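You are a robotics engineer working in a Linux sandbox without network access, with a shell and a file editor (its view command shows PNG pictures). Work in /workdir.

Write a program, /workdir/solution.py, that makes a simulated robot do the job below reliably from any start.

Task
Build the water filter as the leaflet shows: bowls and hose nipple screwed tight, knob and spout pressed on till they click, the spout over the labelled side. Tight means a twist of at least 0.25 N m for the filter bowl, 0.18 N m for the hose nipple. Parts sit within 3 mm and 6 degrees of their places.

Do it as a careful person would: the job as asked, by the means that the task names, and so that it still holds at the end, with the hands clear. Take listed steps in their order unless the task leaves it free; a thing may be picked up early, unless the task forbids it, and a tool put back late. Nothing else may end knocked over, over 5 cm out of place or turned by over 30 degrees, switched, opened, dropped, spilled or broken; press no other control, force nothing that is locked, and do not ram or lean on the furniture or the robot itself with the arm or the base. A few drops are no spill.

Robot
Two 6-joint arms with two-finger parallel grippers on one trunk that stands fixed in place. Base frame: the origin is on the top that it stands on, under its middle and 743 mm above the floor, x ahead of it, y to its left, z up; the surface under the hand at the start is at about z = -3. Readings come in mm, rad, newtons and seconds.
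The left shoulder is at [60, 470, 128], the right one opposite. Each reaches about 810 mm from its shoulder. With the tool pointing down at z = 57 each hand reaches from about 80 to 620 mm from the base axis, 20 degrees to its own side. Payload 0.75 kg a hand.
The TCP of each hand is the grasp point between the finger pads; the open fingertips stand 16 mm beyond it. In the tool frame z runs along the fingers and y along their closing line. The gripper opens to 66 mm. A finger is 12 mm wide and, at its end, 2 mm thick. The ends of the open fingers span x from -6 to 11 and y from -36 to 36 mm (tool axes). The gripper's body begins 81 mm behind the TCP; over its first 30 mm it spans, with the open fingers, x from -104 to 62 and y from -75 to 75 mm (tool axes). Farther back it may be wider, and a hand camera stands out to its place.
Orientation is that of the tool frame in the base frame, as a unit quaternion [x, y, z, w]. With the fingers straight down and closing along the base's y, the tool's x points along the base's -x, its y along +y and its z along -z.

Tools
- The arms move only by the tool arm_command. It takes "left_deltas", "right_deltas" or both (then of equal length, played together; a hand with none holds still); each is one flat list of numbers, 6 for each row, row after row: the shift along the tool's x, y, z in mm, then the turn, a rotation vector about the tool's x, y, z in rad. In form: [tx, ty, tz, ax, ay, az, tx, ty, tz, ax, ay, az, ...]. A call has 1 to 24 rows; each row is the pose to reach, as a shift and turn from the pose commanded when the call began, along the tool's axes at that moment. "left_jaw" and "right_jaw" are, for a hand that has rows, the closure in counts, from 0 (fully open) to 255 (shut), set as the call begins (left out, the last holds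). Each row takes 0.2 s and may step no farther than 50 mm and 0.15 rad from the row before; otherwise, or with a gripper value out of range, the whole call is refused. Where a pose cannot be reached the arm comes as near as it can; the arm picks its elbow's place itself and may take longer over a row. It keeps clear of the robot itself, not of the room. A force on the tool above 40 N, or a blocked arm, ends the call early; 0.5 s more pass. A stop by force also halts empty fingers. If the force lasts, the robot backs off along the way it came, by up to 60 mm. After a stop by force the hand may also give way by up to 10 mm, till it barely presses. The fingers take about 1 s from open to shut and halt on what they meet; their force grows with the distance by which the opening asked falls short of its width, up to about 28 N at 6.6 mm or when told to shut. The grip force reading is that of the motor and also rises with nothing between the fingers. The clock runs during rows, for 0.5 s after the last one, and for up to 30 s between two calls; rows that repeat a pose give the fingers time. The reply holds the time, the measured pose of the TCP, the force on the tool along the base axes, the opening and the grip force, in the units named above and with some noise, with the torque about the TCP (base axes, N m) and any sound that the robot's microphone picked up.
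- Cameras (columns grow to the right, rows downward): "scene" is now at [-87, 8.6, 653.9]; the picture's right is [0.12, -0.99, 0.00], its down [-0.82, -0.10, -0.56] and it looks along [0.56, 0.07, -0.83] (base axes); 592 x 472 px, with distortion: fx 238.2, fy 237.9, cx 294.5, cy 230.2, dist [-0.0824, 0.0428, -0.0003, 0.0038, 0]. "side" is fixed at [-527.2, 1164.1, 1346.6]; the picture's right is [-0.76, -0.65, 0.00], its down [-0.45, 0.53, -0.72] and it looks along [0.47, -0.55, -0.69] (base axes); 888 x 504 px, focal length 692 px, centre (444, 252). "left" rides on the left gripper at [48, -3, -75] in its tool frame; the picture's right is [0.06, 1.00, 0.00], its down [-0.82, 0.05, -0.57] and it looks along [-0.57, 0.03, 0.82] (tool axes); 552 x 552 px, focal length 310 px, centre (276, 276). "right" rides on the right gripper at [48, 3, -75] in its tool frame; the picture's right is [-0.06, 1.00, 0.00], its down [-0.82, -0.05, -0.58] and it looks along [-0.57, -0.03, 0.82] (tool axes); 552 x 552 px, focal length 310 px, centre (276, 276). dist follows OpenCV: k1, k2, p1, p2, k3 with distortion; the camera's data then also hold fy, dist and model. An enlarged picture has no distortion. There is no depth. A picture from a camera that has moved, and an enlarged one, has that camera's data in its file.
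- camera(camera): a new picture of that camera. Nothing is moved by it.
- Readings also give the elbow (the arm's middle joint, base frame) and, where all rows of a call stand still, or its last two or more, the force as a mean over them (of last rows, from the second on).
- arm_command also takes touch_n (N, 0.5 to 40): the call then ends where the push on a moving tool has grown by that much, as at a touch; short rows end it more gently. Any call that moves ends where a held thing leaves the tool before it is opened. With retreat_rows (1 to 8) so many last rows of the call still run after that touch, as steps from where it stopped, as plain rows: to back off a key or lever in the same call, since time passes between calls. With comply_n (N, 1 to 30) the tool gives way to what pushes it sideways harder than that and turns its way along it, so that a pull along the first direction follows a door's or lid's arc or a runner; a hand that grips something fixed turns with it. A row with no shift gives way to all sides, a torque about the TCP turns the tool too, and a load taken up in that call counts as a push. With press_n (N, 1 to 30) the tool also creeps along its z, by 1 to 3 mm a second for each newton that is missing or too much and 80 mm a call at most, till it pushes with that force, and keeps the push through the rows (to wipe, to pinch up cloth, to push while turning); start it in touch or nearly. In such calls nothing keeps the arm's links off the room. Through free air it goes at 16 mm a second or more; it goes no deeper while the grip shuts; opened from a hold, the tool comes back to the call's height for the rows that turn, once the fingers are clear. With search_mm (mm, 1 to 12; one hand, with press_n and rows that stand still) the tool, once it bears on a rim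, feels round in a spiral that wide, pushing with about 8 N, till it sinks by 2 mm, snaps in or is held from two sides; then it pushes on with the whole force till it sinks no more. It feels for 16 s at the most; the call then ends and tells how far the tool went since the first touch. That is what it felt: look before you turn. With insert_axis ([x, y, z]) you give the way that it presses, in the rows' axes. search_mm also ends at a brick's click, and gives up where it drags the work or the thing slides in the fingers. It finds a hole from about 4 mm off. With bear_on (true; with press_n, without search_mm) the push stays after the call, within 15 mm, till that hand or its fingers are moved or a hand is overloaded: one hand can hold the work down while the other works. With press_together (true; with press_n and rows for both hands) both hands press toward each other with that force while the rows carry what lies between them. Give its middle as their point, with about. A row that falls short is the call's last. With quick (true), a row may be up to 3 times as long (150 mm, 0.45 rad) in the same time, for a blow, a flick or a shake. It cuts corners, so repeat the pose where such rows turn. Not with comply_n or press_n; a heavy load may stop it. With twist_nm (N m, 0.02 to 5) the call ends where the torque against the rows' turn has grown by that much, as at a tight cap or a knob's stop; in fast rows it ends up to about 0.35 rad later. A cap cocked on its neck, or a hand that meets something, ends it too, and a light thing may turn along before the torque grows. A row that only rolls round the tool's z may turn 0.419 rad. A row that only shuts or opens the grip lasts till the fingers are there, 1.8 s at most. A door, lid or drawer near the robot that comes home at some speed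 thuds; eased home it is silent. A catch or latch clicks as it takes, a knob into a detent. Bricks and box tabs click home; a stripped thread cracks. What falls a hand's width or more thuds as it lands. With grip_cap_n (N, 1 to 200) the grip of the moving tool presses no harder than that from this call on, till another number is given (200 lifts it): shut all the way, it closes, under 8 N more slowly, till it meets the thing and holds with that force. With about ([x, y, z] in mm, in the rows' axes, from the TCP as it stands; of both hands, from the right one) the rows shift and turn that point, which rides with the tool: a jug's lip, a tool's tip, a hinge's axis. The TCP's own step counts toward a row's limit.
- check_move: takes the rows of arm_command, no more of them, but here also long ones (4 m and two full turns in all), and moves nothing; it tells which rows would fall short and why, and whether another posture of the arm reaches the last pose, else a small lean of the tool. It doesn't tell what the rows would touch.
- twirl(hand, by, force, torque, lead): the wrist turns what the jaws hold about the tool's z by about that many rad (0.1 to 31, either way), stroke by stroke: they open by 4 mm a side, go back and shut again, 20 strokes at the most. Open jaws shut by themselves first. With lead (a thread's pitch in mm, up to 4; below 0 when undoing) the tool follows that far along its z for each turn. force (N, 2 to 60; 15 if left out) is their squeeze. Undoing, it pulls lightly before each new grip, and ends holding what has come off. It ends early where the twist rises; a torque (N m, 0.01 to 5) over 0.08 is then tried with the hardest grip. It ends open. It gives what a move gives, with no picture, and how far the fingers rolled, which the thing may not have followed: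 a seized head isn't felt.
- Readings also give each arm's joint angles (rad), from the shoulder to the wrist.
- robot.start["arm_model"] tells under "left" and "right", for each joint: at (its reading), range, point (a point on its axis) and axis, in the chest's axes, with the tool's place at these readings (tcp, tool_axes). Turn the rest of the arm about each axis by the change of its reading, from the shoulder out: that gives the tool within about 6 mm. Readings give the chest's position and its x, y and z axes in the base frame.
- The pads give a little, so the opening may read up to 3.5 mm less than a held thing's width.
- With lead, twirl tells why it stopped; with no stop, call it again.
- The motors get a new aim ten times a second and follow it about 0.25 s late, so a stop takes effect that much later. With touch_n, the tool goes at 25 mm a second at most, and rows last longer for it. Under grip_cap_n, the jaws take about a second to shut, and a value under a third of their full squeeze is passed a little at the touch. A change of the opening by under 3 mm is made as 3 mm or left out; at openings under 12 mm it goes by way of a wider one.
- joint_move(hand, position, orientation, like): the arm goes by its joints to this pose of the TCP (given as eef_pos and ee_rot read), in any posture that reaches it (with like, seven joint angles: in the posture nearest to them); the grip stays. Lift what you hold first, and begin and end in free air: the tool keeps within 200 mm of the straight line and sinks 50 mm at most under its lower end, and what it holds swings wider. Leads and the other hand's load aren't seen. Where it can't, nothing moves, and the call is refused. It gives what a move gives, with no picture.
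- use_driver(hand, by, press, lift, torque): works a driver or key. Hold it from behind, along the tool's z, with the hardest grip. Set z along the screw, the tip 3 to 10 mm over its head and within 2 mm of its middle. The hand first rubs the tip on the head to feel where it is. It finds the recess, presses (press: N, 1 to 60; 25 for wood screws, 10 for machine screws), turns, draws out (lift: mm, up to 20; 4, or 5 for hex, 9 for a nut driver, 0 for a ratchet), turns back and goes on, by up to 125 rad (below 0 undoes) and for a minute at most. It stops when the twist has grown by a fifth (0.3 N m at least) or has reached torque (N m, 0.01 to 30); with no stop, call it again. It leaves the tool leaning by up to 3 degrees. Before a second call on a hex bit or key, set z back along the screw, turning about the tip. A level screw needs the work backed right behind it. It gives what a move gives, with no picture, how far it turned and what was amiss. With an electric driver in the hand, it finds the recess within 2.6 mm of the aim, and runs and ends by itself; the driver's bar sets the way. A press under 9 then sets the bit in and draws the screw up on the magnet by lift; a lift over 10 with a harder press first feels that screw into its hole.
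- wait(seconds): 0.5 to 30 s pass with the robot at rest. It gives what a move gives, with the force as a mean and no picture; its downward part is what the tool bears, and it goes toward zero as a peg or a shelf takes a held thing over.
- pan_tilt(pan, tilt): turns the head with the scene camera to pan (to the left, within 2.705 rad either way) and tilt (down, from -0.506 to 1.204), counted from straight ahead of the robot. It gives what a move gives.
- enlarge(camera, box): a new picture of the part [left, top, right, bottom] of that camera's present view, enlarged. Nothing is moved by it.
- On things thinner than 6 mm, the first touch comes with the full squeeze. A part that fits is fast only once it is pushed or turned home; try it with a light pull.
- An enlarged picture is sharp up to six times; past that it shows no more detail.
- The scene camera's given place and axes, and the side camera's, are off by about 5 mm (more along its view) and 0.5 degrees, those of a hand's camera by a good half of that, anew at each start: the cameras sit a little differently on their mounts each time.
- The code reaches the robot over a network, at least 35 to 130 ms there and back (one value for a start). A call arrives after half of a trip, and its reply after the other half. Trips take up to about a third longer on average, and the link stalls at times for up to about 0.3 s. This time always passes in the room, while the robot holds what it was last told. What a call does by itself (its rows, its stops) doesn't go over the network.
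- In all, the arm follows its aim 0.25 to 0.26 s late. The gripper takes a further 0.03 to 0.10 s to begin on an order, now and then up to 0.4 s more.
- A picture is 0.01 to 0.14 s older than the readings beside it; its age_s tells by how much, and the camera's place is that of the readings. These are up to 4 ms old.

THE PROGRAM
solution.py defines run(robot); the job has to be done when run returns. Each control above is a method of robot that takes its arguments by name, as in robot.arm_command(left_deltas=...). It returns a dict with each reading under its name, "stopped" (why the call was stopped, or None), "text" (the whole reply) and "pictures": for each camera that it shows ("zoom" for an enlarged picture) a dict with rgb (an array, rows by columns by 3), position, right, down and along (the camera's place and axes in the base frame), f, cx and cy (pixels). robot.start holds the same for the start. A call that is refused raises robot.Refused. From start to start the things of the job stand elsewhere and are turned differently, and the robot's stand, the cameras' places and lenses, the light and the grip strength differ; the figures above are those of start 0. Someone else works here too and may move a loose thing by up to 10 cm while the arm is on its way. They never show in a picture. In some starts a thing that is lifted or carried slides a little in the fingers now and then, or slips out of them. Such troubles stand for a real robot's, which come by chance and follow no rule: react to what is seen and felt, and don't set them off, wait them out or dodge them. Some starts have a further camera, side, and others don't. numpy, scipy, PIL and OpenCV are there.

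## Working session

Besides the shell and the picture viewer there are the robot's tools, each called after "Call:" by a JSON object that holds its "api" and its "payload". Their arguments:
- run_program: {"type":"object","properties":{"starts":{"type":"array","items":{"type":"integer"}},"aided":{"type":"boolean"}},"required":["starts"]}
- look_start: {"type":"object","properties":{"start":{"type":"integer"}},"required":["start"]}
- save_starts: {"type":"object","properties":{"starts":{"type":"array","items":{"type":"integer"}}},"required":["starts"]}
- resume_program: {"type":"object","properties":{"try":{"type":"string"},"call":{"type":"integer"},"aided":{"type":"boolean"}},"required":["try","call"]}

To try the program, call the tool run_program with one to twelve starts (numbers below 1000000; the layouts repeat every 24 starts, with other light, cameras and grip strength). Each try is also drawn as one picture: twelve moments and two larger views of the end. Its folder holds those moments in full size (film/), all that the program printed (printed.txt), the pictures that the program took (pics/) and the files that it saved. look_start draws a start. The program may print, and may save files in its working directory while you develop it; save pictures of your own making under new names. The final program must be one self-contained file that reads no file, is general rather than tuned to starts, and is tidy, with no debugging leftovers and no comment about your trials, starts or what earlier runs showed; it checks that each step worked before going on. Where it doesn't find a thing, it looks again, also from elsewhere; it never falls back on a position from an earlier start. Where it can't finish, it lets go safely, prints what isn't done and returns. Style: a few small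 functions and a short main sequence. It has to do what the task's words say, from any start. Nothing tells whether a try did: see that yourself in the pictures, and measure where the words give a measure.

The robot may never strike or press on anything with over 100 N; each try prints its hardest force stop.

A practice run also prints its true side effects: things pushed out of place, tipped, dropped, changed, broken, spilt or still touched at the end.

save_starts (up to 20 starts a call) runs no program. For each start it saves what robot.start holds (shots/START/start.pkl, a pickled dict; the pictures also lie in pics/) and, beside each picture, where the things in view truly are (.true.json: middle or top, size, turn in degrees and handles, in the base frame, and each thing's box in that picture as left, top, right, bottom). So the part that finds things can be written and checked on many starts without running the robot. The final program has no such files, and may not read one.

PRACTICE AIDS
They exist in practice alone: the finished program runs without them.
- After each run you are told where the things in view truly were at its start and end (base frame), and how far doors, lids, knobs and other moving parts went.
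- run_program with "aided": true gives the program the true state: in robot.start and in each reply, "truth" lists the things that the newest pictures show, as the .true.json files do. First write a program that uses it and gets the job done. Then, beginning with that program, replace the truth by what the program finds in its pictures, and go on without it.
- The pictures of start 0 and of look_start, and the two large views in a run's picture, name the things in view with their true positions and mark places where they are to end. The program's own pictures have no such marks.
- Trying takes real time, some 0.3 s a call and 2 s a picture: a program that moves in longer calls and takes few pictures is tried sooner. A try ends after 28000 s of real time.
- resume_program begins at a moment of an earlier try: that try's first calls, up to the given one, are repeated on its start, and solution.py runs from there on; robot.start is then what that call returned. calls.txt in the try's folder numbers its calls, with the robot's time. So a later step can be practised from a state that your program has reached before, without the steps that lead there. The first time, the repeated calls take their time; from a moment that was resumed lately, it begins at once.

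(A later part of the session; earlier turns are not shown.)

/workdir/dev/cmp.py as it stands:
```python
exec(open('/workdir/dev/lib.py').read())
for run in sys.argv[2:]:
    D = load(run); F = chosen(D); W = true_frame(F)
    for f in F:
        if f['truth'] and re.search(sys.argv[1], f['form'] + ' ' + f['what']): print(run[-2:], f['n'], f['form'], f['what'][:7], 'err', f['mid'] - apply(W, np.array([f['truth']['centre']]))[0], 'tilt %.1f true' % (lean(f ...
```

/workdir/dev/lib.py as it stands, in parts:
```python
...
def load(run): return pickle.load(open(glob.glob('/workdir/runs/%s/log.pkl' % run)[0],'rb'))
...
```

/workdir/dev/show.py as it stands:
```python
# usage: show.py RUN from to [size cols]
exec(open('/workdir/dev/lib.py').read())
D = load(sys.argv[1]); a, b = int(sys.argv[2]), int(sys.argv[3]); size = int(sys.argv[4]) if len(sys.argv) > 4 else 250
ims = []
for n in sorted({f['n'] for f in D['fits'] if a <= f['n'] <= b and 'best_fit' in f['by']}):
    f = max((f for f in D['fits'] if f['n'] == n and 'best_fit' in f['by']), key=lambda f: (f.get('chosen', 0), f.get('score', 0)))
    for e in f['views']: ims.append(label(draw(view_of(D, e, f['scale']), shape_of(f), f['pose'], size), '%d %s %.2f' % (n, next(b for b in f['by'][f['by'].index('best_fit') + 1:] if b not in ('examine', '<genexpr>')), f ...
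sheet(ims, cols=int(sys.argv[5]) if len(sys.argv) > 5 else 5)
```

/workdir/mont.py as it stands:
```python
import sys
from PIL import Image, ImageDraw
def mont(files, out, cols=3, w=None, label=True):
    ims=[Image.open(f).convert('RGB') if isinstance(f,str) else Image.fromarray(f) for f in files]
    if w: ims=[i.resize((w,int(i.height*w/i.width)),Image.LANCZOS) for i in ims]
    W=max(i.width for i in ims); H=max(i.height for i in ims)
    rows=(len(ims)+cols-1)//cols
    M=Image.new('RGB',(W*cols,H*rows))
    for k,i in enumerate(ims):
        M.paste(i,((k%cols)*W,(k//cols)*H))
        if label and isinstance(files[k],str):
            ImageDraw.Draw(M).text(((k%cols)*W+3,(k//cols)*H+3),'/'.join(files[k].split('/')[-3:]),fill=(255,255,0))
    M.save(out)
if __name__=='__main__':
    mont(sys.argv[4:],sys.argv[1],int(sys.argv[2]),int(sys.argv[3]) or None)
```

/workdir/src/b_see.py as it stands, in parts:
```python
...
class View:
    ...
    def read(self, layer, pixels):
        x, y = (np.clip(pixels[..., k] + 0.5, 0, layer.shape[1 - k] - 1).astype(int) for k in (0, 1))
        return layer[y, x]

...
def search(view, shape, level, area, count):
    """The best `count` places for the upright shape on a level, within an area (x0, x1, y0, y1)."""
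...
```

```bash
cd /workdir && ./lg 018_start29 "STEP|see|lowered|TROUB" 150 | tail -n +7; ./lg 018_start34 "STEP|see|lowered|TROUB" 150 | tail -n 17; python3 dev/cmp.py nipple 018_start29 018_start34;  python3 dev/show.py 018_start34 100 170 250 5
```

```text
[77 149s] see try_to_fit sieve l score 0.77 0.78 moved [-0.5 -0. 0.1] tilt [1.3 0.1] head [-0.8 184.1 5.2] gap 40.3
[77 149s] === STEP 1 nipple
[79 152s] see take nipple l score 0.40 0.35 moved [0.4 0.3 0. ] tilt [0. -0.] head [101. 379.5 -39.3] gap 46.2
[81 154s] see take nipple l score 0.38 0.40 moved [-0.1 0.3 0.3] tilt [0.1 -0.1] head [100.9 379.8 -38.9] gap 46.2
[86 158s] see take nipple l score 0.37 0.35 moved [-0.1 0.4 -0. ] tilt [0.1 -0.1] head [100.8 380.2 -38.9] gap 27.7
[89 164s] see line_up nipple l score 0.26 0.32 0.33 0.20 moved [-0.1 -0. -0.6] tilt [0.1 0. ] head [0.6 182.9 49. ] gap 27.7
[96 170s] lowered [-0.6 0.6 1.7] F [0.4, 0.4, 14.4]
[101 174s] see try_to_fit nipple l score 0.39 0.41 moved [-1.9 0.9 5.2] tilt [0.3 -1. ] head [-2.3 185.1 22.7] gap 46.7
[101 174s] TROUBLE the nipple is not in its place ['try_to_fit', 'fit', 'run', '<module>', '_run_code', '_run_module_as_main']
[113 193s] see take nipple l score 0.35 0.34 moved [-0.5 0.7 -0. ] tilt [0.3 -1. ] head [-2.9 185.9 22.7] gap 46.7
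[115 195s] see take nipple l score 0.39 0.33 moved [-0.3 0.8 0. ] tilt [0.3 -1. ] head [-3.3 186.8 22.7] gap 46.7
[118 198s] see take nipple l score 0.22 0.21 moved [-0.6 0.6 -0. ] tilt [0.3 -1. ] head [-3.9 187.5 22.7] gap 27.2
[121 201s] see line_up nipple l score 0.13 0.16 0.44 0.40 moved [3.2 -2.7 -4.6] tilt [-1.1 -0.1] head [2.8 179.7 44.9] gap 27.2
[124 204s] lowered [0.2 -1.1 5. ] F [-2.9, 0.3, 13.7]
[126 205s] see line_up nipple l score 0.30 0.31 0.38 0.37 moved [-0. 0.3 0.2] tilt [0.6 -0.1] head [0.7 184. 35.6] gap 27.2
[129 208s] lowered [0.9 -1.2 5.3] F [-1.3, 0.1, 11.5]
[131 209s] see line_up nipple l score 0.31 0.38 0.39 0.40 moved [-0.6 0.4 0. ] tilt [0.3 -0.5] head [0.1 184.2 34.6] gap 27.2
[134 212s] lowered [0.5 -1.2 5.4] F [-2.7, 1.4, 15.0]
[136 213s] see line_up nipple l score 0.34 0.40 0.35 0.38 moved [0.2 0.3 -0.1] tilt [0. -0.3] head [0.4 184.1 34.7] gap 27.4
[139 216s] lowered [0.6 -0.4 5.5] F [-1.3, 0.7, 11.9]
[141 217s] see line_up nipple l score 0.33 0.34 0.41 0.40 moved [-0.1 0.6 0.2] tilt [0.2 -1.2] head [1. 185.1 35.1] gap 27.4
[146 221s] lowered [1.4 -0.5 5.7] F [-4.1, 1.6, 12.2]
[147 222s] TROUBLE the nipple does not go in ['put', 'move', 'try_to_fit', 'fit', 'run', '<module>']
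[108 195s] lowered [0.2 -0.4 0.6] F [1.1, -0.4, 3.4]
[113 200s] see try_to_fit nipple l score 0.43 0.43 moved [-1.4 0.5 5.2] tilt [-0.4 -0.3] head [-1.7 184.5 22.3] gap 49.2
[113 200s] TROUBLE the nipple is not in its place ['try_to_fit', 'fit', 'run', '<module>', '_run_code', '_run_module_as_main']
[125 220s] see take nipple l score 0.34 0.36 moved [-0.5 0.8 -0.1] tilt [-0.4 -0.5] head [-2.3 185.2 22.1] gap 49.2
[127 222s] see take nipple l score 0.32 0.35 moved [-0.5 0.6 -0.3] tilt [-0.5 -0.5] head [-2.9 185.8 21.8] gap 49.2
[130 225s] see take nipple l score 0.20 0.26 moved [-0.6 1.1 -0.1] tilt [-0.6 -0.5] head [-3.6 186.8 21.7] gap 29.8
[133 228s] see line_up nipple l score 0.13 0.14 0.30 0.42 moved [4.4 -3.6 -5.1] tilt [-0.4 0.7] head [2.2 179. 42. ] gap 29.6
[137 231s] lowered [1.6 -1.1 4.4] F [0.4, -0.8, 12.1]
[139 232s] see line_up nipple l score 0.18 0.20 0.42 0.43 moved [-1.7 1.3 0.7] tilt [3.9 -2.5] head [-1.9 185.1 31.8] gap 29.6
[147 239s] lowered [1.6 -0.9 5.7] F [0.0, 0.5, 7.3]
[149 240s] see line_up nipple l score 0.47 0.51 0.49 0.48 moved [0.1 -0.2 0.1] tilt [-0.5 0.1] head [1.5 183.9 33. ] gap 29.4
[154 245s] lowered [2.2 -1.6 5. ] F [-0.7, 0.5, 13.4]
[156 246s] see line_up nipple l score 0.40 0.37 0.49 0.50 moved [-0. 0.1 0.1] tilt [-0.1 0.2] head [0.8 184.8 33. ] gap 29.6
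[161 250s] lowered [2.2 -2.2 4.8] F [0.4, 0.4, 15.8]
[163 251s] see line_up nipple l score 0.25 0.39 0.49 0.49 moved [-0.9 0.3 0.8] tilt [0.7 -0.2] head [0.5 183.1 33.4] gap 29.6
[167 255s] lowered [0.9 -0.5 5.8] F [0.0, 0.1, 10.8]
[168 256s] TROUBLE the nipple does not go in ['put', 'move', 'try_to_fit', 'fit', 'run', '<module>']
29 79 nipple take err [-0.   -0.19 -0.17] tilt 0.0 true 0
29 81 nipple take err [-0.09  0.05  0.16] tilt 0.1 true 0
29 86 nipple take err [-0.19  0.45  0.16] tilt 0.1 true 0
29 89 nipple check_h err [ 1.42 -1.26  0.04] tilt 0.1 true 0
29 101 nipple try_to_ err [-0.05 -0.67  3.25] tilt 1.1 true 0
29 113 nipple take err [-0.56  0.07  3.24] tilt 1.0 true 0
29 115 nipple take err [-0.91  0.88  3.24] tilt 1.0 true 0
29 118 nipple take err [-1.51  1.45  3.24] tilt 1.0 true 0
29 121 nipple check_h err [ 1.06 -1.24 -0.61] tilt 1.1 true 2
29 126 nipple check_h err [ 1.75 -1.32 -1.02] tilt 0.6 true 1
29 131 nipple check_h err [ 1.12 -1.32 -0.98] tilt 0.6 true 0
29 136 nipple check_h err [ 1.24 -1.33 -0.91] tilt 0.3 true 0
29 141 nipple check_h err [ 1.84 -0.72 -0.56] tilt 1.3 true 0
34 91 nipple take err [-0.24 -0.27  0.04] tilt 0.0 true 0
34 93 nipple take err [ 0.06 -0.56  0.03] tilt 0.2 true 0
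34 97 nipple take err [-0.13  0.22  0.03] tilt 0.2 true 0
34 100 nipple check_h err [ 1.6  -1.58 -2.84] tilt 0.3 true 0
34 113 nipple try_to_ err [-0.01 -0.84  1.27] tilt 0.5 true 0
34 125 nipple take err [-0.54 -0.13  1.13] tilt 0.6 true 0
34 127 nipple take err [-1.11  0.48  0.85] tilt 0.7 true 0
34 130 nipple take err [-1.75  1.53  0.76] tilt 0.8 true 0
34 133 nipple check_h err [ 2.26 -2.45 -4.15] tilt 0.8 true 2
34 139 nipple check_h err [ 2.52 -1.31 -3.31] tilt 4.7 true 4
34 149 nipple check_h err [ 1.95 -1.64 -3.07] tilt 0.5 true 1
34 156 nipple check_h err [ 1.53 -1.72 -3.07] tilt 0.2 true 2
34 163 nipple check_h err [ 1.47 -1.52 -2.64] tilt 0.8 true 3
```

View /workdir/tmp/s.png

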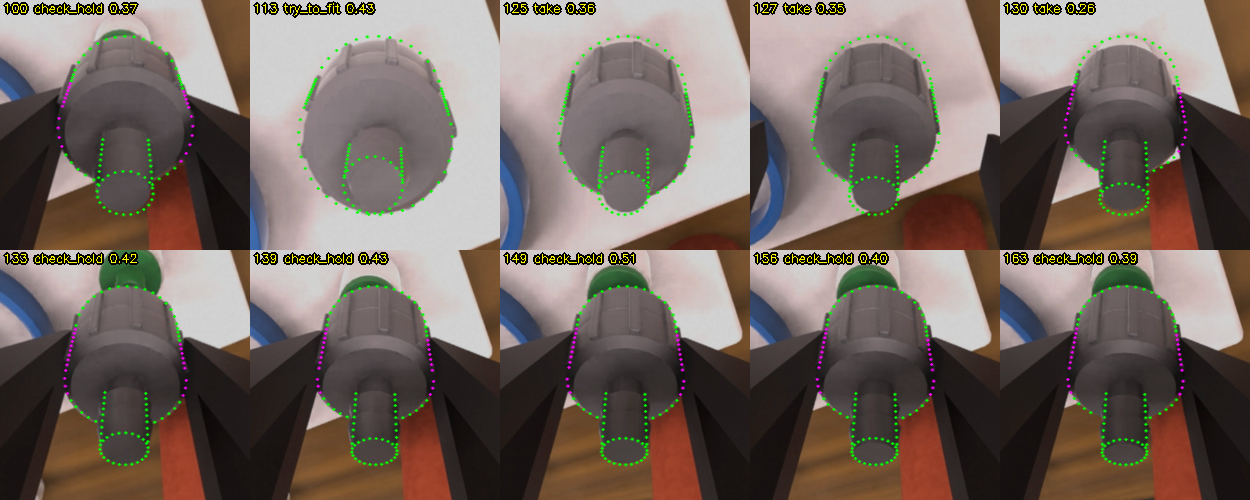

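```bash
cd /workdir && cat > dev/tr.py <<'EOF'
# usage: tr.py RUN name from to : truth changes
exec(open('/workdir/dev/lib.py').read())
D=load(sys.argv[1]); last=None
for c in D['calls']:
    if int(sys.argv[3]) <= c['n'] <= int(sys.argv[4]):
        T=[(t['centre'],t['yaw'],t['tilt']) for t in c['r'].get('truth') or [] if re.search(sys.argv[2], t['name'])]
        h = 'left' if 'left_deltas' in c['kw'] else 'right'
        if T and T!=last: print(c['n'],c['by'][2:5],str(T).replace('.0',''), c['r'].get(h+'_force')); last=T
EOF
python3 dev/tr.py 018_start34 'sieve|nipple' 84 170; python3 dev/tr.py 018_start29 'sieve' 70 170
```

```text
84 ['insert', 'put', 'move'] [([326, 269, 52], 59, 0), ([355, 467, 17], -79, 0)] [-3.1, 2.6, 6.8]
85 ['let_go', 'try_to_fit', 'fit'] [([325, 270, 52], 59, 0), ([355, 467, 17], -79, 0)] [0.0, 0.2, 0.7]
96 ['take', 'move', 'try_to_fit'] [([325, 270, 52], 59, 0), ([355, 466, 17], -79, 0)] [-2.8, 0.4, 1.9]
98 ['glide', 'take', 'move'] [([325, 270, 52], 59, 0), ([357, 466, 51], -79, 0)] [-0.3, -0.1, -5.7]
99 ['travel', 'go', 'put'] [([325, 270, 52], 59, 0), ([326, 271, 103], -114, 0)] [1.5, 0.3, -0.3]
101 ['glide', 'line_up', 'put'] [([325, 270, 52], 59, 0), ([325, 269, 81], -114, 0)] [0.1, -0.2, 2.8]
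102 ['nudge', 'settle', 'line_up'] [([325, 270, 52], 59, 0), ([325, 269, 82], -114, 0)] [3.1, -2.4, -3.0]
103 ['nudge', 'settle', 'line_up'] [([325, 270, 52], 59, 0), ([326, 270, 82], -114, 0)] [3.0, -2.3, 3.0]
104 ['nudge', 'settle', 'line_up'] [([325, 270, 52], 59, 0), ([324, 271, 82], -114, 0)] [-2.5, 2.4, -2.3]
105 ['nudge', 'settle', 'line_up'] [([325, 270, 52], 59, 0), ([325, 270, 82], -114, 0)] [0.2, 0.3, -1.0]
106 ['nudge', 'lower', 'insert'] [([325, 270, 52], 59, 0), ([325, 270, 80], -114, 1)] [1.3, -0.2, 2.5]
107 ['nudge', 'lower', 'insert'] [([325, 270, 52], 59, 0), ([325, 270, 77], -114, 0)] [-2.4, 0.9, 0.9]
108 ['nudge', 'lower', 'insert'] [([325, 270, 52], 59, 0), ([325, 270, 74], -114, 0)] [1.1, -0.4, 3.4]
109 ['let_go', 'try_to_fit', 'fit'] [([325, 270, 52], 59, 0), ([325, 270, 73], -114, 0)] [-1.2, 0.4, 2.3]
110 ['let_go', 'try_to_fit', 'fit'] [([325, 270, 52], 59, 0), ([325, 270, 74], -114, 0)] [1.3, -1.4, -0.6]
131 ['glide', 'take', 'move'] [([319, 271, 52], 59, 0), ([325, 267, 98], -114, 2)] [-0.2, -1.6, -5.0]
132 ['travel', 'go', 'put'] [([319, 271, 52], 59, 0), ([326, 266, 99], -114, 2)] [-5.3, 2.1, -2.2]
134 ['glide', 'line_up', 'put'] [([319, 271, 52], 59, 0), ([324, 270, 82], -114, 1)] [1.1, -0.9, 2.5]
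135 ['nudge', 'lower', 'insert'] [([319, 271, 52], 59, 0), ([323, 271, 79], -114, 1)] [0.7, -0.8, 3.1]
136 ['nudge', 'lower', 'insert'] [([319, 271, 52], 59, 0), ([324, 271, 79], -113, 0)] [-5.4, 3.8, 5.2]
137 ['nudge', 'lower', 'insert'] [([320, 270, 52], 59, 0), ([326, 269, 79], -112, 3)] [0.4, -0.8, 12.1]
138 ['glide', 'put', 'move'] [([319, 271, 52], 59, 0), ([324, 270, 88], -112, 4)] [-0.3, 0.3, -5.4]
140 ['glide', 'line_up', 'put'] [([319, 271, 52], 59, 0), ([323, 269, 82], -112, 1)] [6.4, -4.2, -0.7]
141 ['nudge', 'settle', 'line_up'] [([319, 271, 52], 59, 0), ([325, 270, 83], -112, 1)] [1.2, -2.4, -3.1]
143 ['nudge', 'settle', 'line_up'] [([319, 271, 52], 59, 0), ([324, 271, 82], -112, 1)] [-1.6, 1.0, -2.9]
144 ['nudge', 'settle', 'line_up'] [([319, 271, 52], 59, 0), ([323, 270, 82], -112, 1)] [-0.4, 0.4, -1.9]
145 ['nudge', 'settle', 'line_up'] [([319, 271, 52], 59, 0), ([325, 270, 82], -112, 1)] [0.5, -0.7, -0.8]
146 ['nudge', 'lower', 'insert'] [([319, 271, 52], 59, 0), ([325, 270, 80], -112, 1)] [0.9, -0.2, 3.4]
147 ['nudge', 'lower', 'insert'] [([320, 271, 52], 59, 0), ([326, 269, 79], -112, 2)] [0.0, 0.5, 7.3]
148 ['glide', 'put', 'move'] [([320, 271, 52], 59, 0), ([326, 270, 89], -112, 1)] [-0.3, -0.1, -4.6]
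150 ['glide', 'line_up', 'put'] [([320, 271, 52], 59, 0), ([325, 270, 84], -113, 1)] [0.3, -1.0, 3.7]
151 ['nudge', 'settle', 'line_up'] [([320, 271, 52], 59, 0), ([325, 270, 82], -112, 1)] [2.8, -1.8, 2.8]
152 ['nudge', 'lower', 'insert'] [([320, 271, 52], 59, 0), ([325, 270, 80], -112, 0)] [0.9, -1.3, 3.3]
153 ['nudge', 'lower', 'insert'] [([321, 271, 52], 59, 0), ([325, 270, 79], -112, 1)] [-0.1, 0.1, 9.4]
154 ['nudge', 'lower', 'insert'] [([321, 271, 52], 59, 0), ([327, 269, 79], -111, 1)] [-0.7, 0.5, 13.4]
155 ['glide', 'put', 'move'] [([319, 272, 52], 59, 0), ([326, 271, 89], -111, 2)] [-0.4, 0.0, -4.6]
157 ['glide', 'line_up', 'put'] [([319, 272, 52], 59, 0), ([325, 271, 84], -111, 2)] [1.2, -0.1, 2.7]
158 ['nudge', 'settle', 'line_up'] [([319, 272, 52], 59, 0), ([325, 270, 83], -111, 2)] [-3.2, 0.3, 1.4]
159 ['nudge', 'lower', 'insert'] [([319, 272, 52], 59, 0), ([324, 270, 79], -111, 2)] [1.3, -0.1, 3.7]
160 ['nudge', 'lower', 'insert'] [([320, 271, 52], 59, 0), ([326, 269, 79], -111, 1)] [1.2, -0.7, 11.9]
161 ['nudge', 'lower', 'insert'] [([321, 271, 52], 59, 0), ([327, 268, 79], -111, 3)] [0.4, 0.4, 15.8]
162 ['glide', 'put', 'move'] [([320, 271, 52], 59, 0), ([326, 269, 89], -111, 3)] [0.2, -0.2, -5.5]
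164 ['glide', 'line_up', 'put'] [([320, 271, 52], 59, 0), ([324, 270, 82], -111, 3)] [3.7, -1.7, 1.6]
165 ['nudge', 'settle', 'line_up'] [([320, 271, 52], 59, 0), ([325, 271, 82], -111, 3)] [2.1, 0.8, -1.6]
166 ['nudge', 'lower', 'insert'] [([320, 271, 52], 59, 0), ([325, 271, 79], -111, 3)] [0.7, 0.9, 4.2]
167 ['nudge', 'lower', 'insert'] [([320, 271, 52], 59, 0), ([326, 270, 79], -111, 2)] [0.0, 0.1, 10.8]
168 ['glide', 'put', 'move'] [([319, 272, 52], 59, 0), ([326, 271, 89], -111, 3)] [-0.5, 0.7, -5.7]
70 ['nudge', 'lower', 'insert'] [([264, 323, 54], -3, 0)] [2.2, -1.5, 3.5]
71 ['nudge', 'lower', 'insert'] [([265, 324, 52], -3, 1)] [2.0, 0.1, 4.5]
72 ['nudge', 'lower', 'insert'] [([265, 323, 50], -3, 0)] [-2.8, 5.6, 4.2]
95 ['nudge', 'lower', 'insert'] [([264, 323, 50], -3, 0)] [0.5, -0.8, 3.4]
119 ['glide', 'take', 'move'] [([261, 324, 50], -4, 0)] [-0.5, 0.6, -5.4]
125 ['glide', 'put', 'move'] [([260, 324, 50], -4, 0)] [-1.0, -1.8, -5.7]
129 ['nudge', 'lower', 'insert'] [([261, 324, 50], -4, 0)] [-1.3, 0.1, 11.5]
130 ['glide', 'put', 'move'] [([260, 324, 50], -4, 0)] [-0.1, 0.2, -6.1]
134 ['nudge', 'lower', 'insert'] [([261, 324, 50], -4, 0)] [-2.7, 1.4, 15.0]
135 ['glide', 'put', 'move'] [([260, 324, 50], -4, 0)] [-0.3, -0.9, -6.0]
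139 ['nudge', 'lower', 'insert'] [([261, 324, 50], -4, 0)] [-1.3, 0.7, 11.9]
```

```bash
cd /workdir && wc -l src/*.py && cat build.sh && cat lg && ls runs | tail -20
```

```text
  122 src/a_core.py
  306 src/b_see.py
   70 src/c_parts.py
  336 src/d_move.py
  310 src/e_world.py
  210 src/f_handle.py
  194 src/g_job.py
   14 src/x_cal.py
   26 src/x_probe.py
   18 src/x_tiles.py
   87 src/z_dev.py
 1693 total
#!/bin/sh
cd /workdir/src; cat a_core.py b_see.py c_parts.py d_move.py e_world.py f_handle.py g_job.py "$@" > ../solution.py
#!/bin/sh
# lg RUN [grep-pattern]
grep -v "^  File\|^    \|^Traceback" /workdir/runs/$1/log.txt | sed -e "s/ the commanded pose is now the measured one.*//" -e 's/  */ /g' -e 's/\[ /[/g' | grep -E "${2:-.}" | cut -c1-${3:-170}
014_start28
014_start29
014_start30
014_start31
014_start32
014_start33
014_start34
014_start35
015_start0
015_start25
015_start29
016_start0
017_start0
017_start25
017_start29
017_start34
018_start0
018_start25
018_start29
018_start34
```

```bash
cd /workdir && cat src/a_core.py src/b_see.py
```

```text
"""Builds the water filter with two arms.

The filter head is the yardstick: both arms and all cameras are calibrated on it, and every part
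is then found, taken, measured in the hand, fitted and checked by matching outlines to pictures.
Lengths are in mm, angles in rad, and poses are 4 x 4 matrices.
"""
import itertools
from dataclasses import dataclass

import cv2
import numpy as np
from numpy.linalg import inv, norm
from scipy.sparse.csgraph import dijkstra
from scipy.spatial.transform import Rotation

X, Y, Z = range(3)
DEG = np.pi / 180


class Trouble(Exception):
    """A step did not work."""


# ------------------------------------------------------------------ poses and fitting

def to_pose(vector):
    """The pose(s) for a shift followed by a rotation vector."""
    vector = np.asarray(vector, float)
    pose = np.tile(np.eye(4), vector.shape[:-1] + (1, 1))
    turns = Rotation.from_rotvec(vector[..., 3:].reshape(-1, 3)).as_matrix()
    pose[..., :3, :3] = turns.reshape(vector.shape[:-1] + (3, 3))
    pose[..., :3, 3] = vector[..., :3]
    return pose


def to_vector(pose):
    turns = Rotation.from_matrix(pose[..., :3, :3].reshape(-1, 3, 3)).as_rotvec()
    return np.concatenate([pose[..., :3, 3], turns.reshape(pose.shape[:-2] + (3,))], -1)


def shift(x=0.0, y=0.0, z=0.0):
    offset = np.stack(np.broadcast_arrays(x, y, z), -1)
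    pose = np.tile(np.eye(4), offset.shape[:-1] + (1, 1))
    pose[..., :3, 3] = offset
    return pose


def spin(axis, angle):
    pose = np.tile(np.eye(4), np.shape(angle) + (1, 1))
    a, b = (axis + 1) % 3, (axis + 2) % 3
    pose[..., a, a] = pose[..., b, b] = np.cos(angle)
    pose[..., b, a], pose[..., a, b] = np.sin(angle), -np.sin(angle)
    return pose


def apply(pose, points):
    """The points (n x 3) carried by the pose(s)."""
    return points @ np.swapaxes(pose[..., :3, :3], -1, -2) + pose[..., None, :3, 3]


def origin(pose):
    return pose[..., :3, 3]


def lean(pose):
    """The angle between a pose's z axis and the vertical."""
    return np.arccos(np.clip(pose[..., 2, 2], -1, 1))


def unit(vectors):
    return vectors / (norm(vectors, axis=-1, keepdims=True) + 1e-9)


def jacobian(function, x, step=1e-4):
    value = function(x)
    return np.stack([function(x + d) - value for d in step * np.eye(len(x))], -1) / step


def solve(misses, x, outlier, rounds=3):
    """Robust least squares for unknowns of unit spread; misses over `outlier` count less."""
    for _ in range(rounds):
        miss, slope = misses(x), jacobian(misses, x)
        weighted = slope.T / (1 + (miss / outlier) ** 2)
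        x = x - np.linalg.solve(weighted @ slope + np.eye(len(x)), weighted @ miss + x)
    return x


# ------------------------------------------------------------------ the arms' kinematics

LOWEST = np.array([-2.2, -1.7, 0.42, -2.0, 0.3, -2.97])
HIGHEST = np.array([2.2, 1.15, 2.95, 2.0, 2.12, 2.97])
SOFTNESS = np.array([0, 0.16, 0.18, 0.2, 0.6, 0]) * DEG  # per N m
ELBOW_OFFSET, LINK, HAND_LENGTH = 59.55, 300.0, 199.7


def frames(q):
    """Elbow, wrist and tool poses, seen from the shoulder, for joint angles q."""
    q = np.moveaxis(q, -1, 0)
    elbow = spin(Z, q[0]) @ spin(Y, q[1]) @ shift(ELBOW_OFFSET, 0, LINK) @ spin(Y, q[2])
    wrist = elbow @ shift(z=LINK) @ spin(Z, q[3]) @ spin(Y, q[4])
    return elbow, wrist, wrist @ spin(Z, q[5]) @ shift(z=HAND_LENGTH)


def joint_angles(tool):
    """The joint angles for tool pose(s) seen from the shoulder; out of reach, the arm is straight."""
    x, y, z = np.moveaxis(origin(tool) - HAND_LENGTH * tool[..., :3, 2], -1, 0)
    upper, skew = np.hypot(ELBOW_OFFSET, LINK), np.arctan2(ELBOW_OFFSET, LINK)
    cosine = (x * x + y * y + z * z - upper ** 2 - LINK ** 2) / (2 * upper * LINK)
    bend = np.arccos(np.clip(cosine, -1, 1))
    swing = np.arctan2(y, x)
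    pitch = np.arctan2(np.hypot(x, y), z) - np.arctan2(LINK * np.sin(bend), upper + LINK * np.cos(bend))
    hand = spin(Y, -pitch - bend) @ spin(Z, -swing) @ tool
    return np.stack([swing, pitch - skew, bend + skew, np.arctan2(hand[..., 1, 2], hand[..., 0, 2]),
                     lean(hand), np.arctan2(hand[..., 2, 1], -hand[..., 2, 0])], -1)


def sag(q, load=0.0):
    """How far the soft joints give way to the arm's weight and to a load, in N, at the tool."""
    def energy(angles):
        return 1e-3 * np.dot([8.4, 8.4, 3.3 + load], [frame[2, 3] for frame in frames(angles)])
    return -jacobian(energy, q) * SOFTNESS


# ------------------------------------------------------------------ shapes
# A piece gives its outline as an eye sees it: points, and normals that point away from the piece.

def circle(count):
    angles = np.arange(count) * 2 * np.pi / count
    return np.c_[np.cos(angles), np.sin(angles), np.zeros(count)]


class Lathe:
    """A solid of revolution about z; its profile (radius, height) runs anticlockwise."""
    GRID = 4

    def __init__(self, profile, centre=(0, 0, 0), tinted=True):
        self.profile, self.centre, self.tinted = np.array(profile, float), np.array(centre, float), tinted
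        self.sides = np.roll(self.profile, -1, 0) - self.profile
        self.normals = unit(self.sides[:, ::-1] * [1, -1])
        self.low = np.array([0, self.profile[:, 1].min() - 1])
        corners = np.round((self.profile - self.low) * self.GRID).astype(np.int32)
        self.section = cv2.fillPoly(np.zeros(corners.max(0)[::-1] + 3, np.uint8), [corners], 1)

    def hides(self, points, eye):
        middle = self.centre + [0, 0, self.profile[:, 1].mean()]
        size, way = norm(self.profile - [0, self.profile[:, 1].mean()], axis=1).max(), unit(eye - points)
        steps = np.maximum(((middle - points) * way).sum(1)[:, None] + np.arange(-size, size, 1.3), 2)
        sight = points[:, None] - self.centre + way[:, None] * steps[..., None]
        cell = (np.stack([np.hypot(sight[..., 0], sight[..., 1]), sight[..., 2]], -1) - self.low) * self.GRID
        cell = np.clip(cell + 0.5, 0, np.array(self.section.shape[::-1]) - 1).astype(int)
        return self.section[cell[..., 1], cell[..., 0]].any(1)

    def outline(self, eye):
        local, up = eye - self.centre, np.array([0, 0, 1.0])
        found = []
        for (r, z), side, before, after in zip(self.profile, self.sides, np.roll(self.normals, 1, 0), self.normals):
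            if r > 0 and before[0] * after[1] > before[1] * after[0] + 0.05:
                spokes = circle(int(16 + 1.5 * r))
                points = spokes * r + up * z
                sight = local - points
                faces = [spokes * n[0] + up * n[1] for n in (before, after)]
                facing = [(face * sight).sum(1) > 0 for face in faces]
                shows = (facing[0] != facing[1]) | (facing[0] & (before @ after < 0.4))
                outward = unit(faces[0] + faces[1])
                normals = unit(np.cross(np.cross(up, spokes), sight))
                normals *= np.sign((normals * outward).sum(1))[:, None]
                found.append(np.c_[points, normals, outward][shows])
            if after[0] > 0.3 and norm(side) > 3:
                cosine = (after[0] * r - after[1] * (local[2] - z)) / (after[0] * norm(local[:2]) + 1e-9)
                steps = [r, z] + np.linspace(0, 1, int(norm(side) / 2.5) + 3)[1:-1, None] * side
                for sign in (-1, 1) if abs(cosine) < 1 else ():
                    angle = np.arctan2(local[1], local[0]) + sign * np.arccos(cosine)
                    plane = np.array([[np.cos(angle), np.sin(angle), 0], up])
                    found.append(np.c_[steps @ plane, np.tile(after @ plane, (len(steps), 2))])
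        found = np.vstack(found)
        points = found[:, :3] + self.centre
        shows = ~self.hides(points + 0.5 * found[:, 6:], eye)
        return points[shows], found[shows, 3:6]


class Block:
    """A flat polygon, or a convex solid of which the given edges may show."""
    tinted = False

    def __init__(self, corners, edges=((0, 1), (1, 2), (2, 3), (3, 0)), spacing=7.0):
        self.corners, self.edges, self.spacing = np.array(corners, float), edges, spacing

    def outline(self, eye):
        found = [np.zeros((0, 6))]
        for a, b in self.corners[np.array(self.edges)]:
            normal = unit(np.cross(b - a, eye - a))
            offsets = (self.corners - a) @ normal
            if offsets.min() > -1e-4 or offsets.max() < 1e-4:
                points = np.linspace(a, b, int(norm(b - a) / self.spacing) + 3)[1:-1]
                found.append(np.c_[points, np.tile(-np.sign(offsets.sum()) * normal, (len(points), 1))])
        return np.hsplit(np.vstack(found), 2)


class Tube:
    """A bent pipe."""
    tinted = False

    def __init__(self, line, radius):
        self.line, self.radius = np.array(line, float), radius

    def outline(self, eye):
        normals = unit(np.cross(np.gradient(self.line, axis=0), eye - self.line))
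        normals = np.r_[normals, -normals]
        return np.r_[self.line, self.line] + self.radius * normals, normals


class Shape:
    """Pieces made to a scale; its core is some points inside the pieces that have its colour."""

    def __init__(self, pieces, colour='', scale=1.0):
        self.pieces, self.colour, self.scale = pieces, colour, scale
        rims = [piece.outline(np.array([x, 0, 400])) for piece in pieces if piece.tinted for x in (-250, 250)]
        core = np.vstack([points - 1.8 * normals for points, normals in rims] or [np.zeros(3)])
        self.core = scale * core[::len(core) // 30 + 1]

    def outline(self, eye):
        points, normals = zip(*(piece.outline(eye / self.scale) for piece in self.pieces))
        return np.vstack(points) * self.scale, np.vstack(normals)

    def hides(self, points, eye):
        solids = [piece for piece in self.pieces if isinstance(piece, Lathe)]
        return np.any([solid.hides(points / self.scale, eye / self.scale) for solid in solids], 0)


def rectangle(x0, x1, y0, y1, z):
    return [(x0, y0, z), (x1, y0, z), (x1, y1, z), (x0, y1, z)]


def finger_section(opening, back):
    """The corners of the left finger's cross-section, so far back from its tip, in tool axes."""
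    return np.array(rectangle(-1.55 - 0.356 * back, 8.61 + 0.195 * back, opening / 2 + 0.12 + 0.098 * back,
                              opening / 2 + 0.94 + 0.461 * back, 17.06 - back))


def fingers(opening, length):
    corners = np.r_[finger_section(opening, 0), finger_section(opening, length)]
    edges = [(k, (k + 1) % 4) for k in range(4)] + [(k, k + 4) for k in range(4)]
    return Shape([Block(corners * [1, side, 1], edges, 1.5) for side in (1, -1)])


# ------------------------------------------------------------------ pictures

COLOURS = {  # hue in degrees, saturation and value: each from, to
    'blue': ((185, 255), (0.35, 1), (0.12, 1)),
    'green': ((75, 175), (0.3, 1), (0.1, 1)),
    'red': ((335, 388), (0.5, 1), (0.15, 1)),
    'orange': ((355, 405), (0.45, 1), (0.2, 1)),
    'black': ((0, 360), (0, 1), (0, 0.3)),
    'grey': ((0, 360), (0, 0.3), (0.13, 0.8)),
    'white': ((0, 360), (0, 0.35), (0.3, 1)),
    '': ((0, 360), (0, 1), (0, 1)),
}


class View:
    """An undistorted picture with the pose of its camera."""

    def __init__(self, picture, pose):
        self.pose, self.focal = pose, picture['f']
        self.centre = np.array([picture['cx'], picture['cy']]) - 0.5
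        self.rgb = cv2.GaussianBlur(picture['rgb'].astype(np.float32), (0, 0), 0.8)
        self.clear = np.zeros(self.rgb.shape[:2], np.uint8)
        self.clear[4:-4, 4:-4] = 1
        self.blockers, self.layers = [], {}

    def project(self, points):
        local = (points - origin(self.pose)) @ self.pose[:3, :3]
        return local[..., :2] / np.maximum(local[..., 2:], 5) * self.focal + self.centre

    def density(self, point):
        """Pixels per mm at a point."""
        return self.focal / max((point - origin(self.pose)) @ self.pose[:3, 2], 30)

    def mask(self, corners):
        hull = cv2.convexHull(np.round(self.project(corners)).astype(np.int32))
        cv2.fillConvexPoly(self.clear, hull, 0)
        cv2.polylines(self.clear, [hull], True, 0, int(1.6 * self.density(corners[0])) + 3)

    def read(self, layer, pixels):
        x, y = (np.clip(pixels[..., k] + 0.5, 0, layer.shape[1 - k] - 1).astype(int) for k in (0, 1))
        return layer[y, x]

    def tint(self, colour):
        if colour not in self.layers:
            hue, saturation, value = cv2.split(cv2.cvtColor(self.rgb / 255, cv2.COLOR_RGB2HSV))
            (h0, h1), (s0, s1), (v0, v1) = COLOURS[colour]
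            self.layers[colour] = (((hue - h0) % 360 <= h1 - h0) & (s0 <= saturation) & (saturation <= s1)
                                   & (v0 <= value) & (value <= v1))
        return self.layers[colour]

    def grain(self, blur):
        """The direction of the edges near each pixel, as a complex number of twice their angle."""
        blur = 1.5 ** round(np.log(max(blur, 1)) / np.log(1.5))
        if blur not in self.layers:
            slope = (cv2.Sobel(self.rgb, -1, 1, 0) + 1j * cv2.Sobel(self.rgb, -1, 0, 1)) / 8
            square = (slope ** 2).sum(2)
            sums = np.dstack([square.real, square.imag, (abs(slope) ** 2).sum(2)]).astype(np.float32)
            sums = cv2.GaussianBlur(sums, (0, 0), blur)
            self.layers[blur] = (sums[..., 0] + 1j * sums[..., 1]) / (sums[..., 2] + 6 + 14 / blur)
        return self.layers[blur]

    def outline(self, shape, pose):
        """The points of the shape's unhidden outline, and its normals in the picture."""
        points, normals = shape.outline(origin(inv(pose) @ self.pose))
        shows = np.ones(len(points), bool)
        for blocker, place in self.blockers:
            seen_from = inv(place)
            shows &= ~blocker.hides(apply(seen_from @ pose, points + 0.5 * normals), origin(seen_from @ self.pose))
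        points, normals = points[shows], normals[shows]
        across = self.project(apply(pose, points + 0.1 * normals)) - self.project(apply(pose, points))
        return points, unit(across)


def colour_match(view, shape, poses):
    """Scores, up to 1, for how much of the shape has its colour at each pose."""
    pixels = view.project(apply(poses, shape.core))
    clear = view.read(view.clear, pixels)
    share = (clear * view.read(view.tint(shape.colour), pixels)).sum(-1) / np.maximum(clear.sum(-1), 0.4 * len(shape.core))
    return np.minimum(share / 0.7, 1) if shape.colour else np.ones_like(share)


def match(view, shape, poses, slack):
    """Scores, up to 1, for how well the shape fits the picture at many like poses, within `slack` mm."""
    middle = poses[len(poses) // 2]
    points, across = (column[::len(column) // 90 + 1] for column in view.outline(shape, middle))
    pixels = view.project(apply(poses, points))
    clear = view.read(view.clear, pixels)
    grain = view.read(view.grain(slack * view.density(origin(middle))), pixels)
    agreement = (clear * (grain * (across @ [1, -1j]) ** 2).real).sum(1)
    return agreement / np.maximum(clear.sum(1), max(0.7 * len(points), 10)) * colour_match(view, shape, poses)


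def search(view, shape, level, area, count):
    """The best `count` places for the upright shape on a level, within an area (x0, x1, y0, y1)."""
    grid = np.mgrid[area[0]:area[1]:3.0, area[2]:area[3]:3.0].reshape(2, -1).T
    poses = shift(*grid.T, level)
    shows = view.read(view.clear, view.project(origin(poses) + shape.core.mean(0))) > 0
    shows[shows] = colour_match(view, shape, poses[shows]) > 0.5
    poses, blocks = poses[shows], grid[shows] // 45 @ [1000, 1]
    found = []
    for block in np.unique(blocks):
        scores = match(view, shape, poses[blocks == block], 1.5)
        found.append((scores.max(), poses[blocks == block][scores.argmax()]))
    return [pose for score, pose in apart(found)[:count] if score > 0.15]


def apart(found, gap=25):
    """The (score, pose, ...) entries, best first, without those that lie close to a better one."""
    kept = []
    for entry in sorted(found, key=lambda entry: -entry[0]):
        if all(norm(origin(entry[1] - other[1])[:2]) > gap for other in kept):
            kept.append(entry)
    return kept


def hunt(view, shape, pose, spread, frame, slack):
    """A coarse fit: tries ever narrower clouds of poses, spread about `frame` by `spread`."""
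    random = np.random.default_rng(0)
    mean, cloud = np.zeros(6), np.diag(spread)
    for share in np.geomspace(slack, 0.7, 7):
        tries = mean + random.normal(size=(1201, 6)) @ cloud
        tries[600] = mean
        best = tries[np.argsort(match(view, shape, frame @ to_pose(tries) @ inv(frame) @ pose, share))[-40:]]
        mean, cloud = best.mean(0), 1.2 * np.linalg.cholesky(np.cov(best.T) + np.diag(0.02 * spread + 1e-7) ** 2).T
    return frame @ to_pose(mean) @ inv(frame) @ pose


@dataclass
class Edges:
    """Outline points, and where their edges were found in a picture."""
    view: View
    points: np.ndarray
    pixels: np.ndarray
    across: np.ndarray
    density: float
    expected: float

    def misses(self, pose):
        """How far, in mm, the points at this pose lie from their edges."""
        return ((self.view.project(apply(pose, self.points)) - self.pixels) * self.across).sum(1) / self.density


def find_edges(view, shape, pose, reach):
    points, across = view.outline(shape, pose)
    density = view.density(apply(pose, points).mean(0) if len(points) else origin(pose))
    pixels = view.project(apply(pose, points))
    clear = view.read(view.clear, pixels) > 0
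    expected = max(clear.sum(), 0.35 * len(points), 15)
    points, across, pixels = points[clear], across[clear], pixels[clear]
    if not len(points):
        return Edges(view, points, pixels, across, density, expected)
    span = max(1.5, reach * density)
    steps = np.arange(-int(2 * span) - 3, int(2 * span) + 4) / 2
    line = (pixels[:, None] + across[:, None] * steps[:, None]).astype(np.float32)
    colours = cv2.remap(view.rgb, line, None, cv2.INTER_LINEAR, borderMode=cv2.BORDER_REPLICATE)
    jump = norm(colours[:, 4:] - colours[:, :-4], axis=2)
    left, peak, right, steps = jump[:, :-2], jump[:, 1:-1], jump[:, 2:], steps[3:-3]
    merit = (peak >= left) * (peak >= right) * peak / (peak + 15) * (1 - 0.4 * (steps / span) ** 2)
    best = np.arange(len(points)), merit.argmax(1)
    between = 0.25 * (left - right)[best] / np.minimum((left - 2 * peak + right)[best], -1e-6)
    pixels = pixels + across * (steps[best[1]] + np.clip(between, -0.5, 0.5))[:, None]
    along = (view.read(view.grain(1.5), pixels) * (across @ [1, -1j]) ** 2).real
    good = (merit[best] > 0.2) & (along > 0.2) & (view.read(view.clear, pixels) > 0)
    return Edges(view, points[good], pixels[good], across[good], density, expected)


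def refine(views, shape, pose, spread, frame=None, reaches=(2.5, 1.6, 1.0, 0.6)):
    """Fits a pose to the edges; it is known within `spread` about `frame`. Also gives the share of edges that fit."""
    frame = pose if frame is None else frame
    rest = inv(frame) @ pose

    def posed(x):
        return frame @ to_pose(x * spread) @ rest

    x = np.zeros(6)
    for reach in reaches:
        found = [find_edges(view, shape, posed(x), reach) for view in views]
        grains = [max(0.2, 0.25 * reach, 0.5 / edges.density) for edges in found]
        x = solve(lambda x: np.concatenate([edges.misses(posed(x)) / (1.5 * grain)
                                            for edges, grain in zip(found, grains)]), x, 0.7, 2)
    fits = sum((abs(edges.misses(posed(x))) < 2 * grain).sum() for edges, grain in zip(found, grains))
    return posed(x), fits / sum(edges.expected for edges in found)
```

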